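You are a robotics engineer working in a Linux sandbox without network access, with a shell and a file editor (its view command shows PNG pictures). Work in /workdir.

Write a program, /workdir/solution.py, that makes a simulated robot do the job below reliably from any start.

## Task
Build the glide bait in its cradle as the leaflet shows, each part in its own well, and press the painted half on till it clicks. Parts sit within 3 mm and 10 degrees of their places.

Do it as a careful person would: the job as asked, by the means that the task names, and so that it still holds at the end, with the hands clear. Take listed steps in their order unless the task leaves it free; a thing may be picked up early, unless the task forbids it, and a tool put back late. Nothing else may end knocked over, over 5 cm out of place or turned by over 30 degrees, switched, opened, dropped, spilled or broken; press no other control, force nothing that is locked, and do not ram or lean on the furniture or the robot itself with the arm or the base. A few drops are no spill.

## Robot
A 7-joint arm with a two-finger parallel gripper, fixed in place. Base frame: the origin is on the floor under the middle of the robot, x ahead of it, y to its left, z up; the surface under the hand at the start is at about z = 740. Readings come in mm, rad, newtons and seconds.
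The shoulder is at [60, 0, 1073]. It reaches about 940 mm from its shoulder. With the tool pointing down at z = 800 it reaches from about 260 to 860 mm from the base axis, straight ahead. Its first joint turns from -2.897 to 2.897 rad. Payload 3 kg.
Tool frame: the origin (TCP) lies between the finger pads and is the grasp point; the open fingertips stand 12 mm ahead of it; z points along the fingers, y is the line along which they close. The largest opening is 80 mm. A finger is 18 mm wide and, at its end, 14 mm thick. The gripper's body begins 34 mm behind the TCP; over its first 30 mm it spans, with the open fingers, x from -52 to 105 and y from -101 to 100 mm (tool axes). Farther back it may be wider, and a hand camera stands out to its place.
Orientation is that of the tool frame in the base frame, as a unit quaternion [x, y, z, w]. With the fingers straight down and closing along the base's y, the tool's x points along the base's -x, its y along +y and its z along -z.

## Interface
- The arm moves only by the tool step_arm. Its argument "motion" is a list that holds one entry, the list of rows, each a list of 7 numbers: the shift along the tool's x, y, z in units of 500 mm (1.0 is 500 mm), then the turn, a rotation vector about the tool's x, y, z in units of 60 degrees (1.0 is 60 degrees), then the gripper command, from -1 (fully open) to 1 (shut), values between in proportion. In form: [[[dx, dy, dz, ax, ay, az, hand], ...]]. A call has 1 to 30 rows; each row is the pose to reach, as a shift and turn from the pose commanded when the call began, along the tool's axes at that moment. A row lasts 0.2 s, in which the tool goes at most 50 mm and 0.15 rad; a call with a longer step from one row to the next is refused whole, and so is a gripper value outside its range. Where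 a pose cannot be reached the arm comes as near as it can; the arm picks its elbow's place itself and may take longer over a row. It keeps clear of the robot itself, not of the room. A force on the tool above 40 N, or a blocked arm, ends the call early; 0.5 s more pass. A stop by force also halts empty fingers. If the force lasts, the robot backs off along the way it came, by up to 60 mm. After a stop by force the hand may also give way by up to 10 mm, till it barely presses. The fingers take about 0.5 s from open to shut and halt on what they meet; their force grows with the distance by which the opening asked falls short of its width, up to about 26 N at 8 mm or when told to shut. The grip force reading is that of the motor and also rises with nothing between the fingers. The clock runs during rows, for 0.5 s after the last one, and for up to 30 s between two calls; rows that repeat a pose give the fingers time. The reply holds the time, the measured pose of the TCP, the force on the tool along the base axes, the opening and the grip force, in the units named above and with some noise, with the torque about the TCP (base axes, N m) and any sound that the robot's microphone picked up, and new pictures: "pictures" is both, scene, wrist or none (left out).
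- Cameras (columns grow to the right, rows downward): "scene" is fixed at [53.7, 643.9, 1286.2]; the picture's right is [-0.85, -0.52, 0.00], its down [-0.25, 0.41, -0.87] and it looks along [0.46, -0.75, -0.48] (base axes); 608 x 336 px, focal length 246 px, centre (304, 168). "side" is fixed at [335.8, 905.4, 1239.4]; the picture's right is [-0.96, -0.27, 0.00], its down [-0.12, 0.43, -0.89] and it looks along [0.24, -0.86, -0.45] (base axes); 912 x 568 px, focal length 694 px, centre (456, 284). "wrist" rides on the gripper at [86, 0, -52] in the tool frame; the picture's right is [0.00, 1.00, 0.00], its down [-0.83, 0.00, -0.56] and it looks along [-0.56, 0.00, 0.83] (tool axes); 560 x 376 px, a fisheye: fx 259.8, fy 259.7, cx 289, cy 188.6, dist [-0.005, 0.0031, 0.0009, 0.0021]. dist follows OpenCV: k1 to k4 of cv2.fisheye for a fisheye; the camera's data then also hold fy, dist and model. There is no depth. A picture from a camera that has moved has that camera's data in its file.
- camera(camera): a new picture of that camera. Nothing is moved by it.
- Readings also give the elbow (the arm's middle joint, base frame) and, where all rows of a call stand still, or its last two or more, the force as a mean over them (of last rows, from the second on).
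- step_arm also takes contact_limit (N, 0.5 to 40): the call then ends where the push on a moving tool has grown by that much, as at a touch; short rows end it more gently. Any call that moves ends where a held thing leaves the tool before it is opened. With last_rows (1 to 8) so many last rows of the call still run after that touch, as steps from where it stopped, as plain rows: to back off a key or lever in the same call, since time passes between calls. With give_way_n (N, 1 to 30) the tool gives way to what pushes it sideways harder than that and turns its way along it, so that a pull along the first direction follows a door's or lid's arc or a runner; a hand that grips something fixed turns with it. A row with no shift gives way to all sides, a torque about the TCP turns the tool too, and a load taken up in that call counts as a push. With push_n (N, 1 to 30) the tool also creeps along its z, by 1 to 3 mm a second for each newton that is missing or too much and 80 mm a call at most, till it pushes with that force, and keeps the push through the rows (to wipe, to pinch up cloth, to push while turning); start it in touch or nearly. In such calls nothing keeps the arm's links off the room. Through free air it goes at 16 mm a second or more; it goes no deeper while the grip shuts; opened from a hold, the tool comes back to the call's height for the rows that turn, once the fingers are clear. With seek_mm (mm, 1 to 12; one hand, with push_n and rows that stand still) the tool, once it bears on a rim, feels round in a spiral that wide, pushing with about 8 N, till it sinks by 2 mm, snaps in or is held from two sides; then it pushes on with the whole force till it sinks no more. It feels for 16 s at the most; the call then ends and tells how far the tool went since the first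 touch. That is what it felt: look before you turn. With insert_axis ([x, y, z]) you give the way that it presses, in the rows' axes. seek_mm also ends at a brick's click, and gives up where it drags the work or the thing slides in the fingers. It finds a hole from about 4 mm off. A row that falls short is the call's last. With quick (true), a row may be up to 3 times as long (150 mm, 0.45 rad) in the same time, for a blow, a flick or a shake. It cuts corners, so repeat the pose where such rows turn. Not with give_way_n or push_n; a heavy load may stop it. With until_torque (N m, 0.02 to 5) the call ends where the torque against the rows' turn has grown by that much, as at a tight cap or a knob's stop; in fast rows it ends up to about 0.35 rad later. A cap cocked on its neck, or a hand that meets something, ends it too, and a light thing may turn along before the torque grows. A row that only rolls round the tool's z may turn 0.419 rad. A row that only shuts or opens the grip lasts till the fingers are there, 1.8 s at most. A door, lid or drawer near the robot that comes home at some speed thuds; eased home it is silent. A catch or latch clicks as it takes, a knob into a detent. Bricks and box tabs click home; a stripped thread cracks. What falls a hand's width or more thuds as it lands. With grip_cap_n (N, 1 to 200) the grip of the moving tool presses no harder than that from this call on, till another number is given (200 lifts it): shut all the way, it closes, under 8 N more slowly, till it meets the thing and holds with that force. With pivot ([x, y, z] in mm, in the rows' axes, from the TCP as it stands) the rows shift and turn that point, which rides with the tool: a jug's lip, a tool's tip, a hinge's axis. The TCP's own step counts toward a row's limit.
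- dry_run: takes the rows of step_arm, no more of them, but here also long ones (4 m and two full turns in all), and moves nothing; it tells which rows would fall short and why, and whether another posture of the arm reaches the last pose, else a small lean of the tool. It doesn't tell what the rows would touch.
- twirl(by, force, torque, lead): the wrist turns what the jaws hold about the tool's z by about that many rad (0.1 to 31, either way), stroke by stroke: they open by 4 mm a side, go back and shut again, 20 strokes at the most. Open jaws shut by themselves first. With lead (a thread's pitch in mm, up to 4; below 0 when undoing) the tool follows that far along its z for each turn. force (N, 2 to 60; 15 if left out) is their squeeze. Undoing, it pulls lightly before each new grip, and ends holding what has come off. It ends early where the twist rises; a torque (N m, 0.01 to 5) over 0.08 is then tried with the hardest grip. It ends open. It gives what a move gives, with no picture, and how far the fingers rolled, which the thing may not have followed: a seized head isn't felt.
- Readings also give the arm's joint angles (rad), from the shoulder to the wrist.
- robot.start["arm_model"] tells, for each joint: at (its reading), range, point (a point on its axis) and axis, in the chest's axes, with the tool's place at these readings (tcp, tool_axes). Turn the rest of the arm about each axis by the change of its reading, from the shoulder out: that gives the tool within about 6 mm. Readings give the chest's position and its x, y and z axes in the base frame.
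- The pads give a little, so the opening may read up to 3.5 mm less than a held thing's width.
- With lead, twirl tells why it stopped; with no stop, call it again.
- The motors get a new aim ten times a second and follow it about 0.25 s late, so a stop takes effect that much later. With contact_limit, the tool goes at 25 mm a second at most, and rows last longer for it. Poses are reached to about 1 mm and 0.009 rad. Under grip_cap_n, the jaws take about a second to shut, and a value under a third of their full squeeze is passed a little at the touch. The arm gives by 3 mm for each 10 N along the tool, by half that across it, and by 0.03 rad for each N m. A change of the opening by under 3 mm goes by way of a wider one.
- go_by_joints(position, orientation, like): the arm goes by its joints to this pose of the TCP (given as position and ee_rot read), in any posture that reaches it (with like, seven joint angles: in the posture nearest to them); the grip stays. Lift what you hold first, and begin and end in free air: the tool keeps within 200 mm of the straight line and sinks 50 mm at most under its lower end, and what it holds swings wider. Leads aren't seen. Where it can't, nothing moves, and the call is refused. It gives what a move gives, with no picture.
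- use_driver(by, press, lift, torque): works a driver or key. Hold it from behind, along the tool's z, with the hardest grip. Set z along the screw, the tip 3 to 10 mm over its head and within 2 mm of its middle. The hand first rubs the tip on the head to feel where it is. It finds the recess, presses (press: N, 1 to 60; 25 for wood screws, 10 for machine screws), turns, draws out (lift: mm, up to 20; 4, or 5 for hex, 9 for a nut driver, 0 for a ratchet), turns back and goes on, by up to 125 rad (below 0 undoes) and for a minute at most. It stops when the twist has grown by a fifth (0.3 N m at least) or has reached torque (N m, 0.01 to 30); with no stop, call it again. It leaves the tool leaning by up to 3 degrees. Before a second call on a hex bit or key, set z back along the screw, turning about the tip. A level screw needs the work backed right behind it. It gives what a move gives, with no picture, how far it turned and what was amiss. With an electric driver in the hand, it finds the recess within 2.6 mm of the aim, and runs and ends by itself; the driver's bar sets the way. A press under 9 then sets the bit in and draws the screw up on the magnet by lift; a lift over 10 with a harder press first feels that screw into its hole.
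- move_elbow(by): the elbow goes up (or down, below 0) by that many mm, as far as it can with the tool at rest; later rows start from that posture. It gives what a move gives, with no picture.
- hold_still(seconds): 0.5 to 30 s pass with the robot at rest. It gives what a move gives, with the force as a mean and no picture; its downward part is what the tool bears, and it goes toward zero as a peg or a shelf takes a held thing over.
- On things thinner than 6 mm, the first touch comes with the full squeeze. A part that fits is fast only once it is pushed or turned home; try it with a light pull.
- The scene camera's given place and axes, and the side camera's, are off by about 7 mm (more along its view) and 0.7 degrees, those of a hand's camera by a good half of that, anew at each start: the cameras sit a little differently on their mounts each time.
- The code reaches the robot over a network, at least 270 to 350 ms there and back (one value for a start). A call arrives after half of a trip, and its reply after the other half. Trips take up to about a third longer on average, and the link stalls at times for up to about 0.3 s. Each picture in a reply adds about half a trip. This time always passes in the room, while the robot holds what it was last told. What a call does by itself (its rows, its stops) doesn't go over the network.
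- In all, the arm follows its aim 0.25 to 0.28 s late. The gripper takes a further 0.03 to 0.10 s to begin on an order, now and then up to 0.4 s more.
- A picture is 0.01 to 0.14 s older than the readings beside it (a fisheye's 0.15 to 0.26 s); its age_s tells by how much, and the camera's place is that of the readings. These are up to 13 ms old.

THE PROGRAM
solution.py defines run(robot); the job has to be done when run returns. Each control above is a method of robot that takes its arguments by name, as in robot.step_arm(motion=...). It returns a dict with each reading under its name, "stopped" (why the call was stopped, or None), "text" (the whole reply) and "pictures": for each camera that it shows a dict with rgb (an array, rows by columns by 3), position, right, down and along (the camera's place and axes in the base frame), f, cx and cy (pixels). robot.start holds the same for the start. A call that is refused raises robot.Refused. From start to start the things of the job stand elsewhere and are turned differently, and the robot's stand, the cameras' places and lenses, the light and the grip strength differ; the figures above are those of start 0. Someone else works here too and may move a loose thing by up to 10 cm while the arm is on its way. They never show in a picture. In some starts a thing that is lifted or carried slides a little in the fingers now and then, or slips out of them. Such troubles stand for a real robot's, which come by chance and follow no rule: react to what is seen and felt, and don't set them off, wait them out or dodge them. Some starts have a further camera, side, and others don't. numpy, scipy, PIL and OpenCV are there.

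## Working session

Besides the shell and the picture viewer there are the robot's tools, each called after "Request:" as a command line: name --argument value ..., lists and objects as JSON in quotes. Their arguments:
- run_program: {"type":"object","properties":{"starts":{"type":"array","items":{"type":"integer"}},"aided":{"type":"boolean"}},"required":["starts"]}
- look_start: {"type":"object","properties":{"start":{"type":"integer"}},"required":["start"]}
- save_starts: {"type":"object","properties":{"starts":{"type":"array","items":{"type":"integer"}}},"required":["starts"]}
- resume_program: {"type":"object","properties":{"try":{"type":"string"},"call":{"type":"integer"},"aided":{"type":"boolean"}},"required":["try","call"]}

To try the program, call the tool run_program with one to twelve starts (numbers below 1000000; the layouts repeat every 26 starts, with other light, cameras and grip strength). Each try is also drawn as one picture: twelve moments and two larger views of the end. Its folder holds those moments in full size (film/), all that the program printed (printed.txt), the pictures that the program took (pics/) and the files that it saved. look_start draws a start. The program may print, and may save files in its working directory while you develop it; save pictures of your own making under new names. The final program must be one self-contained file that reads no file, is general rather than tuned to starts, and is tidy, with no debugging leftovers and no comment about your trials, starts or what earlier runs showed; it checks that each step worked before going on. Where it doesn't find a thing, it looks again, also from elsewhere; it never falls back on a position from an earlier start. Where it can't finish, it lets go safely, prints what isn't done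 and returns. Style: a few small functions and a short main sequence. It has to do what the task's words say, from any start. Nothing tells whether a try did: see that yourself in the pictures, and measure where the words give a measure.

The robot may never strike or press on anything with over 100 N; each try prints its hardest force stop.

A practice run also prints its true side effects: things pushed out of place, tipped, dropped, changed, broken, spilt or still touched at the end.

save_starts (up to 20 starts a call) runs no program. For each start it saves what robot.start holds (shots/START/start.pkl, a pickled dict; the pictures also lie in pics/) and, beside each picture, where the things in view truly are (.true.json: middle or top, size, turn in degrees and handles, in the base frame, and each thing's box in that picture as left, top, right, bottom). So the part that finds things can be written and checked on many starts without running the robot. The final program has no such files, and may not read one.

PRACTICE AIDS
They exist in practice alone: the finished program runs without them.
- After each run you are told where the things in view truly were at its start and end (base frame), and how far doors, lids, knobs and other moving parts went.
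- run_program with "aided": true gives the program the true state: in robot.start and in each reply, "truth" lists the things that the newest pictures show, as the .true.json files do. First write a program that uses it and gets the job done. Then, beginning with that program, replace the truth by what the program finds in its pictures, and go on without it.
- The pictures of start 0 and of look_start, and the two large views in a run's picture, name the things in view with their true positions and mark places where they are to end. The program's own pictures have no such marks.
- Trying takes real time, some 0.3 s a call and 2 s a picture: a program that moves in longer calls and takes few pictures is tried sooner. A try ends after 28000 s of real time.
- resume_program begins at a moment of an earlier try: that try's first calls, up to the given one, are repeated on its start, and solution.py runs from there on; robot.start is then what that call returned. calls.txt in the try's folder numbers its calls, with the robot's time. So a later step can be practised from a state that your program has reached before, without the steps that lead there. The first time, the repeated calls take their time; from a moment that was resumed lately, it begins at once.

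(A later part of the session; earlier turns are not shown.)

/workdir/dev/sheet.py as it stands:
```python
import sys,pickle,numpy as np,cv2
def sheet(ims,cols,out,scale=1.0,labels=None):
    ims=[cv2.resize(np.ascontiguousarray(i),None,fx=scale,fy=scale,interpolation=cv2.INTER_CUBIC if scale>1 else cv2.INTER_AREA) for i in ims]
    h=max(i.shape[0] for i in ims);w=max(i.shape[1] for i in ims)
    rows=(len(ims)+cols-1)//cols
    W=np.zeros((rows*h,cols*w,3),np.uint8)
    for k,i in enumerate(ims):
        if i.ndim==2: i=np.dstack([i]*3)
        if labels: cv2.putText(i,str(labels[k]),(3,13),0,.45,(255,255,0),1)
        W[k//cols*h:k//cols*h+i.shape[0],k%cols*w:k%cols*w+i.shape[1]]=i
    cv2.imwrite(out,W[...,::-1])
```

View /tmp/a.png

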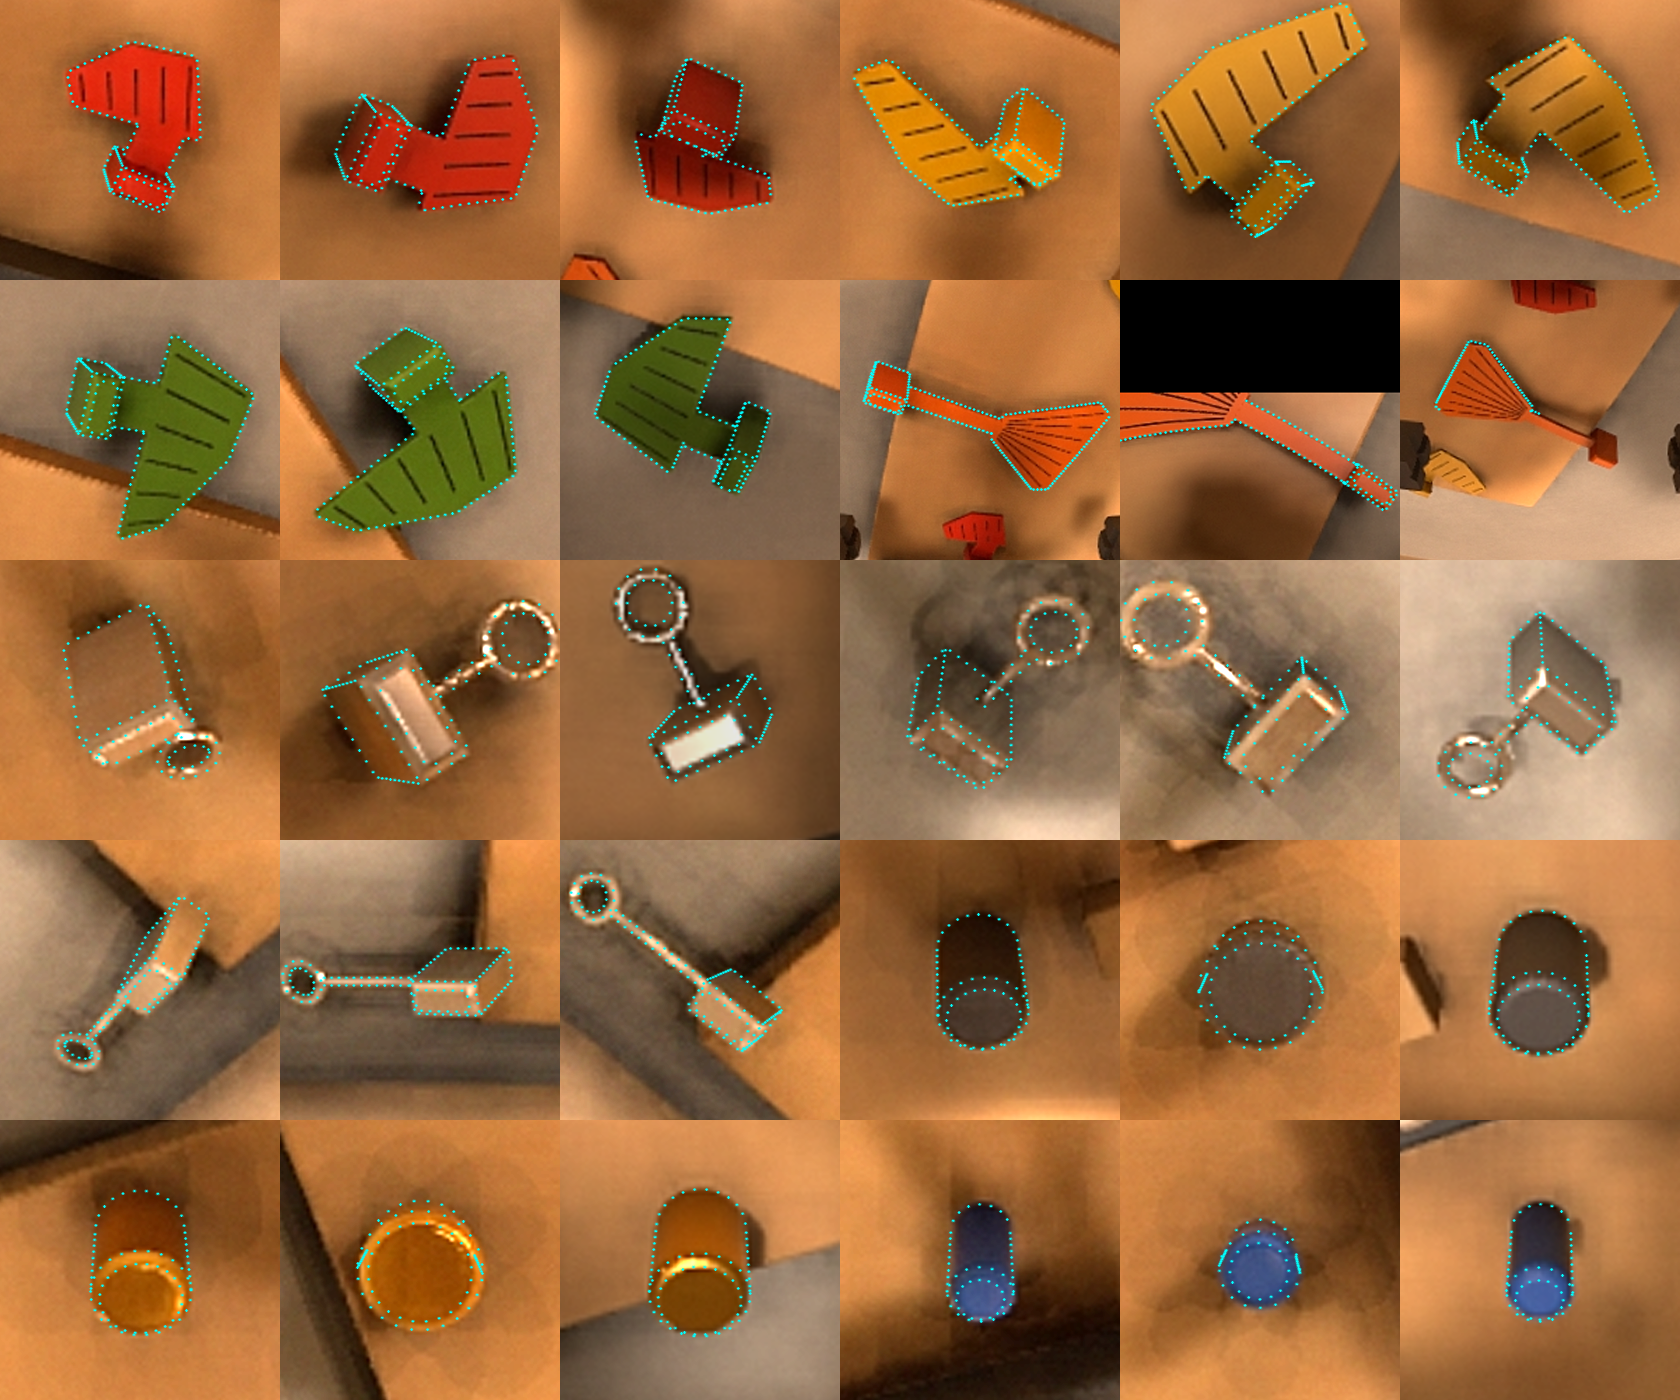

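```bash
cd /workdir && ls -la . src dev runs && cat src/10_data.py
```

```text
.:
total 44
drwxr-xr-x  8 agent agent 4096 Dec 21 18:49 .
drwxr-xr-x 22 root  root  4096 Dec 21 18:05 ..
drwxr-xr-x  2 agent agent 4096 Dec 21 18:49 dev
drwxr-xr-x  2 agent agent 4096 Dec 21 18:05 pics
drwxr-xr-x  7 agent agent 4096 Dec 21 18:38 runs
drwxr-xr-x 28 agent agent 4096 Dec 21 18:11 shots
-rw-r--r--  1 agent agent 3622 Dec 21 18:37 solution.py
drwxr-xr-x  2 agent agent 4096 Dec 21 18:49 src
drwxr-xr-x  3 agent agent 4096 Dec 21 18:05 start0
-rw-r--r--  1 agent agent  681 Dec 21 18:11 truthsum.py
-rw-r--r--  1 agent agent 1020 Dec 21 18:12 truthsum2.py

dev:
total 72
drwxr-xr-x 2 agent agent 4096 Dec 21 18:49 .
drwxr-xr-x 8 agent agent 4096 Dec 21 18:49 ..
-rw-r--r-- 1 agent agent 1993 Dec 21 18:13 base.py
-rw-r--r-- 1 agent agent 2140 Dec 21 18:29 base2.py
-rw-r--r-- 1 agent agent  794 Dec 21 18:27 c3.py
-rw-r--r-- 1 agent agent 1831 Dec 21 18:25 cam.py
-rw-r--r-- 1 agent agent 1598 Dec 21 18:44 fins.py
-rw-r--r-- 1 agent agent 1717 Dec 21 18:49 model.py
-rw-r--r-- 1 agent agent 1151 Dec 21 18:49 ns.py
-rw-r--r-- 1 agent agent 9568 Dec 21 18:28 outline.npy
-rw-r--r-- 1 agent agent  792 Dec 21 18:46 planes.pkl
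-rw-r--r-- 1 agent agent 2214 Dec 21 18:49 res3.pkl
-rw-r--r-- 1 agent agent  620 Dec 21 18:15 sheet.py
-rw-r--r-- 1 agent agent  420 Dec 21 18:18 truth.py
-rw-r--r-- 1 agent agent 3184 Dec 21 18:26 wells.py
-rw-r--r-- 1 agent agent  827 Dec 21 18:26 wells3.pkl

runs:
total 28
drwxr-xr-x 7 agent agent 4096 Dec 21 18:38 .
drwxr-xr-x 8 agent agent 4096 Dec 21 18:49 ..
drwxr-xr-x 4 agent agent 4096 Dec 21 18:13 003_start0
drwxr-xr-x 4 agent agent 4096 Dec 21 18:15 004_start0
drwxr-xr-x 4 agent agent 4096 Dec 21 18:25 005_start3
drwxr-xr-x 4 agent agent 4096 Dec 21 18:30 006_start3
drwxr-xr-x 4 agent agent 4096 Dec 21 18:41 007_start3

src:
total 32
drwxr-xr-x 2 agent agent 4096 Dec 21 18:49 .
drwxr-xr-x 8 agent agent 4096 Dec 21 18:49 ..
-rw-r--r-- 1 agent agent 5697 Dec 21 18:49 10_data.py
-rw-r--r-- 1 agent agent 4123 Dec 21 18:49 20_shape.py
-rw-r--r-- 1 agent agent 6476 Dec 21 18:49 30_view.py
"""Builds the glide bait in its cradle.

The hand camera is calibrated on the wells of the lower half.  Every part is then found in a survey, located by
fitting its edges in several close pictures, stood up first if it lies, checked in the fingers, set into its well
and checked again.  Lengths are in mm, angles in degrees; a pose is a 4 x 4 matrix.
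"""
from functools import cached_property

import cv2
import numpy as np
from numpy.linalg import inv, norm
from scipy.spatial.transform import Rotation as Rot

# ------------------------------------------------------------------------------------------------- the kit
# Bait frame: on the lower half's flat face, x to the tail, y to the back.  A part's frame lies in its peg's middle.
LEAFLET = [("weight", -80, -13), ("weight", -40, -15), ("weight", -20, -15), ("weight", 20, -14),
           ("rattle", -60, 5), ("rattle", 0, 5), ("rattle", 40, -2), ("dowel", -98, -1), ("dowel", 80, -4),
           ("hanger", -60, -20), ("hanger", 0, -20), ("tie", -118, -4),
           ("green fin", -40, 17), ("yellow fin", 20, 14), ("red fin", 60, -14), ("tail fin", 108.4, -5)]
OUTLINE = np.array([
    (-144.8, -4), (-143.8, -6.2), (-141, -8.7), (-132, -13.5), (-115, -20.8), (-96, -26.6), (-87, -28.2),
    (-56, -29.8), (-29, -30.1), (-2, -29.5), (25, -28.2), (39, -26.5), (72, -21.6), (100, -18.4), (130, -14),
    (140.5, -11.2), (144.2, -8.3), (145.5, -4.4), (144.2, -0.7), (139.4, 2.1), (127, 4.2), (105, 6.9), (73, 11.9),
    (61, 14.4), (33, 21.2), (16, 24.1), (0, 26), (-19, 27.6), (-34, 28.1), (-49, 27.2), (-70, 23.8), (-93, 19.6),
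    (-112, 15.4), (-123, 12.5), (-130, 9.8), (-137, 5.5), (-141, 2), (-144.2, -1.8)])
RADII = {"weight": 6, "rattle": 6, "dowel": 4}
WIRES = {"hanger": ((0, -3), (0, -17.6)), "tie": ((-6, 0), (-33.4, 0))}      # the wire's root, the eye's middle
PLATES = {
    "green fin": [(5, 3), (5, 12.2), (29.7, 12), (26, 20.5), (8.2, 32.4), (-7, 34), (-15.6, 13), (-5, 12.5), (-5, 3)],
    "yellow fin": [(5, 3), (5, 10.5), (31.6, 6.4), (35.1, 14.1), (13.2, 27), (-2.2, 28.9), (-9.7, 12.7), (-5, 12),
                   (-5, 3)],
    "red fin": [(-5, -3), (-5, -12.6), (-8.6, -13.4), (0.3, -29.3), (13.9, -26.4), (23.4, -15.1), (19.5, -9.5),
                (5, -11.3), (5, -3)],
    "tail fin": [(6, -3), (40, -3), (40, -5), (70, -23.7), (76.5, -21.3), (76.5, 21.3), (70, 23.7), (40, 5), (40, 3),
                 (6, 3)]}
PLATE_Z, WIRE_Z, WIRE_R, EYE_R, CHAMFER, HALF_THICK = (0.2, 1.8), 1.0, 0.7, 3.7, 1.1, 16

# Bench frame: the bait frame of a lower half that sits in the cradle.  Boxes are (x0, x1, y0, y1, top).
TABLE_Z, BOARD_Z, CRADLE_Z = -39.4, -30.4, -16
BOARD, CRADLE = (-366, 366, -47, 226, BOARD_Z), (-160, 160, -43.5, 36.5, CRADLE_Z)
BLOCKS = [(-328, -294, 166, 174, -21), (-232, -204, 166, 174, -21), (-321, -286, 68, 84, -21),
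          (-225, -210, 63, 72, -21), (196, 206, 55, 63, -21), (244, 254, 55, 63, -21), (277, 287, 23, 34, -21),
          (46, 55, 73, 130, -22.4), (-74, -65, 73, 130, -22.4), (46, 55, 163, 222, -22.4), (-74, -65, 163, 222, -22.4)]
POSTS = [(-148.6, -3.7), (-89, 24), (-88.5, -32.5), (89.5, 13.5), (90, -24), (149.3, -3.7)]
LEAFLET_Y, LEAFLET_SLOPE, BIN_TOP = 262, 2.0, 45

# Tool frame.
TIP, FINGER_HALF, FINGER_THICK = 12.4, 9, 14
DOWN = np.diag([-1., 1., -1.])
UP = np.array([0., 0., 1.])


class Trouble(Exception):
    """A step did not work out."""


# ------------------------------------------------------------------------------------------------- geometry
def pose(p=(0, 0, 0), R=np.eye(3)):
    T = np.eye(4)
    T[:3, :3], T[:3, 3] = R, p
    return T


def rot(x=0., y=0., z=0.):
    return Rot.from_rotvec([x, y, z], degrees=True).as_matrix()


def rotvec(R):
    return Rot.from_matrix(R[:3, :3]).as_rotvec(degrees=True)


def apply(T, points):
    return np.asarray(points, float) @ T[:3, :3].T + T[:3, 3]


def unit(v):
    return v / (norm(v, axis=-1, keepdims=True) + 1e-12)


def angle(a, b):
    return np.degrees(np.arccos(np.clip(np.sum(unit(a) * unit(b), -1), -1, 1)))


def swing(a, b):
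    """The shortest turn that takes direction a to direction b."""
    axis = np.cross(a, b)
    return rot(*(unit(axis if norm(axis) > 1e-9 else np.cross(a, [0.6, 0.8, 0])) * angle(a, b)))


def heading(T):
    return np.degrees(np.arctan2(T[1, 0], T[0, 0]))


def raised(T, by):
    return pose(by * UP) @ T


def at_height(xy, z):
    xy = np.asarray(xy, float)
    return np.concatenate([xy, np.full(xy.shape[:-1] + (1,), float(z))], -1)


def circle(radius, n, middle=(0, 0)):
    a = (np.arange(n) + 0.5) * 2 * np.pi / n
    return radius * np.c_[np.cos(a), np.sin(a)] + middle


def rectangle(x0, x1, y0, y1):
    return np.array([(x0, y0), (x1, y0), (x1, y1), (x0, y1)], float)


def grid(*ranges):
    return np.stack(np.meshgrid(*ranges, indexing="ij"), -1).reshape(-1, len(ranges))


def box_points(low, high, step):
    """Points on the surface of a box."""
    points = grid(*[np.linspace(a, b, int(np.ceil((b - a) / step)) + 1) for a, b in zip(low, high)])
    return points[(np.isclose(points, low) | np.isclose(points, high)).any(1)]


def behind_box(points, eye, low, high):
    """Which points the box hides from the eye."""
    way = eye - points + 1e-9
    t0, t1 = (np.asarray(low) - points) / way, (np.asarray(high) - points) / way
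    return np.maximum(np.minimum(t0, t1).max(1), 0) < np.minimum(np.maximum(t0, t1).min(1), 1)


def inside(polygon, xy):
    a, b = polygon[:, None], np.roll(polygon, -1, 0)[:, None]
    spans = (a[..., 1] > xy[:, 1]) != (b[..., 1] > xy[:, 1])
    cross = a[..., 0] + (xy[:, 1] - a[..., 1]) * (b[..., 0] - a[..., 0]) / (b[..., 1] - a[..., 1] + 1e-12)
    return (spans & (xy[:, 0] < cross)).sum(0) % 2 == 1
```

```bash
cd /workdir && cat src/20_shape.py src/30_view.py dev/ns.py dev/truth.py
```

```text
# ------------------------------------------------------------------------------------------------- shapes
class Shape:
    """A thing as points on its edges.  Each row: point, tangent, the two faces' normals, tube radius, length and
    whether the edge counts only where it is the outline."""

    def __init__(self, step):
        self.step, self.rows, self.core, self.plate = step, np.zeros((0, 15)), None, None

    def line(self, a, b, face=UP, other=UP, radius=0., rim=False):
        length = norm(b - a)
        n = max(1, round(length / self.step))
        rest = np.r_[(b - a) / length, face, other, radius, length / n, rim]
        self.rows = np.vstack([self.rows] + [np.r_[a + (b - a) * (k + 0.5) / n, rest] for k in range(n)])

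    def loop(self, xy, z, slopes=(90, 90), rim=False, closed=True):
        """A level edge round an anticlockwise polygon, between faces whose normals rise by the given slopes."""
        points = at_height(xy, z)
        for a, b in zip(points if closed else points[:-1], np.roll(points, -1, 0)):
            out = unit(np.cross(b - a, UP))
            self.line(a, b, *[out * np.cos(s) + UP * np.sin(s) for s in np.radians(slopes)], rim=rim)

    def tube(self, points, radius):
        for a, b in zip(points[:-1], points[1:]):
            self.line(a, b, radius=radius)
            self.line(a, b, radius=-radius)

    @property
    def points(self):
        return self.rows[:, :3]

    def edges(self, T, eye):
        """Points, tangents and seen lengths of the edges that show from the eye when the thing stands at T."""
        eye = apply(inv(T), eye)
        P, tangent, face, other, (radius, length, rim) = (*np.split(self.rows[:, :12], 4, 1), self.rows[:, 12:].T)
        ray = unit(eye - P)
        across = np.cross(tangent, ray)
        P = P + radius[:, None] * unit(across)
        a, b = np.sum(face * ray, 1) > 0, np.sum(other * ray, 1) > 0
        shows = (radius != 0) | np.where(rim > 0, a != b, a | b)
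        if self.core is not None:
            shows &= ~behind_box(P, eye, -self.core, self.core)
        if self.plate is not None:
            reach = (np.mean(PLATE_Z) - P[:, 2]) / ray[:, 2]
            shows &= (reach * abs(ray[:, 2]) < 1) | ~inside(self.plate, (P + ray * reach[:, None])[:, :2])
        return apply(T, P[shows]), tangent[shows] @ T[:3, :3].T, (length * norm(across, axis=1))[shows]


def part_shape(kind):
    shape, c = Shape(1.6), CHAMFER
    if kind in RADII:
        r = RADII[kind]
        outer, inner = circle(r, 4 * r), circle(r - c, 4 * r)
        shape.tube(np.array([(0, 0, c - 9.), (0, 0, 9 - c)]), r)
    else:
        outer, inner = rectangle(-6, 6, -3, 3), rectangle(c - 6, 6 - c, c - 3, 3 - c)
        shape.core = np.array([5.7, 2.7, 9 - c])
        for x, y in outer:
            shape.line(np.array([x, y, c - 9]), np.array([x, y, 9 - c]), (np.sign(x), 0, 0), (0, np.sign(y), 0))
    for end in (1, -1):
        shape.loop(inner, end * 9, (end * 90, end * 45))
        shape.loop(outer, end * (9 - c), (end * 45, 0))
    if kind in WIRES:
        root, middle = np.array(WIRES[kind], float)
        shape.tube(at_height([root, middle + unit(root - middle) * (EYE_R + WIRE_R)], WIRE_Z), WIRE_R)
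        shape.tube(at_height(circle(EYE_R, 14, middle)[np.arange(15) % 14], WIRE_Z), WIRE_R)
    if kind in PLATES:
        shape.plate = np.array(PLATES[kind], float)
        for z, slope in zip(PLATE_Z, (-90, 90)):
            shape.loop(shape.plate, z, (slope, 0), rim=True, closed=False)
    return shape


def well_outline(kind, x, y):
    return circle(RADII[kind] + 0.3, 20, (x, y)) if kind in RADII else rectangle(x - 6.3, x + 6.3, y - 3.3, y + 3.3)


def face_shape(wells):
    """The lower half's face with the given wells open."""
    shape = Shape(2.5)
    shape.loop(OUTLINE, 0)
    for well in wells:
        shape.loop(well_outline(*well), 0)
    return shape


def cradle_shape():
    shape = Shape(4)
    shape.loop(OUTLINE, CRADLE_Z)
    shape.loop(rectangle(*CRADLE[:4]), CRADLE_Z, (90, 0), rim=True)
    return shape


SHAPES = {kind: part_shape(kind) for kind in {well[0] for well in LEAFLET}}


# ------------------------------------------------------------------------------------------------- pictures
class View:
    """A picture of the hand camera.  `mount` is the camera's correction, shared by all views."""

    def __init__(self, picture, tool, opening, mount):
        self.rgb, self.tool, self.opening, self.mount = picture["rgb"], tool, opening, mount
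        self.focal = np.array([picture["f"], picture["fy"]])
        self.centre, self.dist = np.array([picture["cx"], picture["cy"]]), np.array(picture["dist"])
        axes = np.array([picture["right"], picture["down"], picture["along"]]).T
        self.given = pose(tool[:3, 3], Rot.from_matrix(axes).as_matrix())

    @property
    def camera(self):
        return self.given @ self.mount

    @property
    def eye(self):
        return self.camera[:3, 3]

    def project(self, points):
        q = apply(inv(self.camera), points)
        r = np.hypot(q[..., 0], q[..., 1]) + 1e-9
        off_axis = np.arctan2(r, q[..., 2])
        bent = off_axis * np.polyval(np.r_[self.dist[::-1], 1], off_axis ** 2)
        return q[..., :2] * (bent / r)[..., None] * self.focal + self.centre

    def sees(self, points, between_fingers=False):
        """Which points lie in the picture and are not hidden by the hand."""
        uv = self.project(points)
        ok = (uv[..., 1] > 4) & (norm(uv - self.centre, axis=-1) < 262)
        local, eye = apply(inv(self.tool), points), apply(inv(self.tool), self.eye)
        x, z = (FINGER_HALF + 1, TIP + 1) if not between_fingers else (24, -30)
        ok &= (local[..., 0] - eye[0]) * (z - eye[2]) > (local[..., 2] - eye[2]) * (x - eye[0])
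        if between_fingers:
            for side in (1, -1):
                y0, y1 = sorted([side * (self.opening / 2 + 0.2), side * (self.opening / 2 + FINGER_THICK + 3)])
                ok &= ~behind_box(local, eye, (-FINGER_HALF - 0.5, y0, -40), (FINGER_HALF + 0.5, y1, TIP + 0.5))
        return ok

    def sample(self, image, points):
        """The values of an image (of any scale) where the points, a 2-D array of them, show."""
        scale = image.shape[0] / self.rgb.shape[0]
        return lookup(image, (self.project(points) + 0.5) * scale - 0.5)

    @cached_property
    def tensor(self):
        """Products of the relative colour gradients, at twice the picture's scale."""
        image = cv2.resize(self.rgb.astype(np.float32), None, fx=2, fy=2, interpolation=cv2.INTER_CUBIC)
        image = cv2.GaussianBlur(image, (0, 0), 1.1)
        level = 4 * (cv2.GaussianBlur(image, (0, 0), 7) + 12)
        gx, gy = cv2.Sobel(image, -1, 1, 0) / level, cv2.Sobel(image, -1, 0, 1) / level
        return np.dstack([cv2.transform(g, np.ones((1, 3))) for g in (gx * gx, gx * gy, gy * gy)])

    def edge_strength(self, uv, normals):
        """The squared relative gradient along the normals, less that across them."""
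        J = lookup(self.tensor, uv * 2 + 0.5)
        nx, ny = normals[..., 0], normals[..., 1]
        along = J[..., 0] * nx * nx + 2 * J[..., 1] * nx * ny + J[..., 2] * ny * ny
        return np.maximum(3 * along - 2 * (J[..., 0] + J[..., 2]), 0)


def lookup(image, uv):
    uv = uv.astype(np.float32)
    return cv2.remap(image, uv[..., 0], uv[..., 1], cv2.INTER_LINEAR, borderMode=cv2.BORDER_REPLICATE)


def edginess(strength):
    """0 to 1: how surely a squared gradient is an edge."""
    return strength / (strength + 0.05 ** 2)


def seen_edges(shape, T, view, hidden=None, held=False):
    """The shape's edges in a picture: points, pixels, normals, pixels moved per mm of shift, lengths in pixels."""
    P, tangent, length = shape.edges(T, view.eye)
    keep = view.sees(P, held) if hidden is None else view.sees(P, held) & ~hidden(P, view.eye)
    P, tangent, length = P[keep], tangent[keep], length[keep]
    uv = view.project(P[:, None] + 0.1 * np.eye(4, 3, -1))
    slope = (uv[:, 1:] - uv[:, :1]) / 0.1
    normals = unit(np.einsum("nk,nkd->nd", tangent, slope))[:, ::-1] * (1, -1)
    pull = np.einsum("nkd,nd->nk", slope, normals)
    return P, uv[:, 0], normals, pull, length * norm(pull, axis=1)


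def edge_offsets(view, uv, normals, reach):
    """How far along its normal each point is drawn by the edges within about `reach` pixels, and how firmly."""
    steps = np.linspace(-2.5, 2.5, int(11 + 3 * reach)) * reach
    strength = view.edge_strength(uv[:, None] + normals[:, None] * steps[:, None], normals[:, None])
    kernel = np.exp(-0.5 * (steps / reach) ** 2)
    weights = strength * kernel
    offsets = weights @ steps / (weights.sum(1) + 1e-9)
    return offsets * (1 + 0.7 / reach ** 2), edginess(weights.sum(1) / kernel.sum() * max(1, reach / 1.5))


def fit(shape, T, views, reaches=(3, 2, 1.4, 1), spread=(30,) * 6, calibrate=False, **sight):
    """Moves the pose T till the shape's edges lie on those of the pictures.  `spread` tells how far (mm, degrees,
    along the thing's own axes) T may be off.  With `calibrate` the camera's mount is fitted too."""
    first, size = T, 12 if calibrate else 6
    prior = np.r_[1 / np.square(spread), [0.01] * 6][:size]
    for reach in np.repeat(reaches, 3):
        H, g = np.diag(prior), np.zeros(size)
        back = inv(T) @ first
        g[:6] = prior[:6] * np.r_[back[:3, 3], rotvec(back)]
        for view in views:
            P, uv, normals, pull, length = seen_edges(shape, T, view, **sight)
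            if len(P) < 4:
                continue
            offsets, firm = edge_offsets(view, uv, normals, reach)
            J = np.hstack([sign * np.hstack([pull @ F[:3, :3], np.radians(np.cross(P - F[:3, 3], pull) @ F[:3, :3])])
                           for sign, F in ((1, T), (-1, view.camera))[:size // 6]])
            weights = firm * length / 6 / (reach ** 2 + offsets ** 2)
            H, g = H + J.T * weights @ J, g + J.T * weights @ offsets
        step = np.linalg.solve(H, g)
        T = T @ pose(step[:3], rot(*step[3:6]))
        if calibrate:
            views[0].mount[:] = views[0].mount @ pose(step[6:9], rot(*step[9:]))
    return T


def match(shape, T, views, **sight):
    """How much of the shape's edges the pictures bear out: the share, and the length in pixels."""
    found, total = 0, 1e-9
    for view in views:
        _, uv, normals, _, length = seen_edges(shape, T, view, **sight)
        if len(uv):
            found += edginess(view.edge_strength(uv[:, None], normals[:, None]))[:, 0] @ length
            total += length.sum()
    return found / total, total


"""loads the src pieces into one namespace for offline work"""
import glob,sys,pickle,os
sys.path.insert(0,'/workdir/dev')
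for _f in sorted(glob.glob('/workdir/src/*.py')): exec(compile(open(_f).read(),_f,'exec'))
from sheet import sheet
np.set_printoptions(suppress=True,linewidth=170,precision=2)
def bright(im,k=None):
    k=k or 230/np.percentile(im,99);return np.clip(im*k,0,255).astype(np.uint8)
def new_mount(): return pose([0,42.0,-92.3])@np.eye(4)
def overlay(view,items,centre,half=None,n=240,**sight):
    c=view.project(np.array(centre,float)); half=half or 45
    k=n/(2*half); M=np.array([[k,0,n/2-k*c[0]],[0,k,n/2-k*c[1]]])
    im=bright(cv2.warpAffine(view.rgb,M,(n,n),flags=cv2.INTER_CUBIC))
    for shape,T,col in items:
        uv=seen_edges(shape,T,view,**sight)[1]
        for q in uv*k+M[:,2]: cv2.circle(im,tuple((q*8).astype(int).tolist()),6,col,-1,cv2.LINE_AA,3)
    return im
def old_views(f,mount):
    V=[]
    for l in pickle.load(open(f,'rb')):
        pic=l['rep']['pictures']['wrist'];v=View(pic,pose(l['p'],l['R']),80,mount);v.tag=l['tag']
        v.given=pose(pic['position'],v.given[:3,:3]);V.append(v)
    return V
import json,glob
def truth(s):
    T={}
    for f in glob.glob(f'/workdir/shots/{s}/pics/*.true.json'):
        for t in json.load(open(f))['things']:
            T[(t['name'],tuple(t['centre']))]=t
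    return list(T.values())
if __name__=='__main__':
    import sys
    for s in sys.argv[1:]:
        print(s,'; '.join(f"{t['name'][:9]} {[int(x) for x in t['centre']]} y{t['yaw']:.0f} t{t['tilt']}" for t in truth(s)))
```

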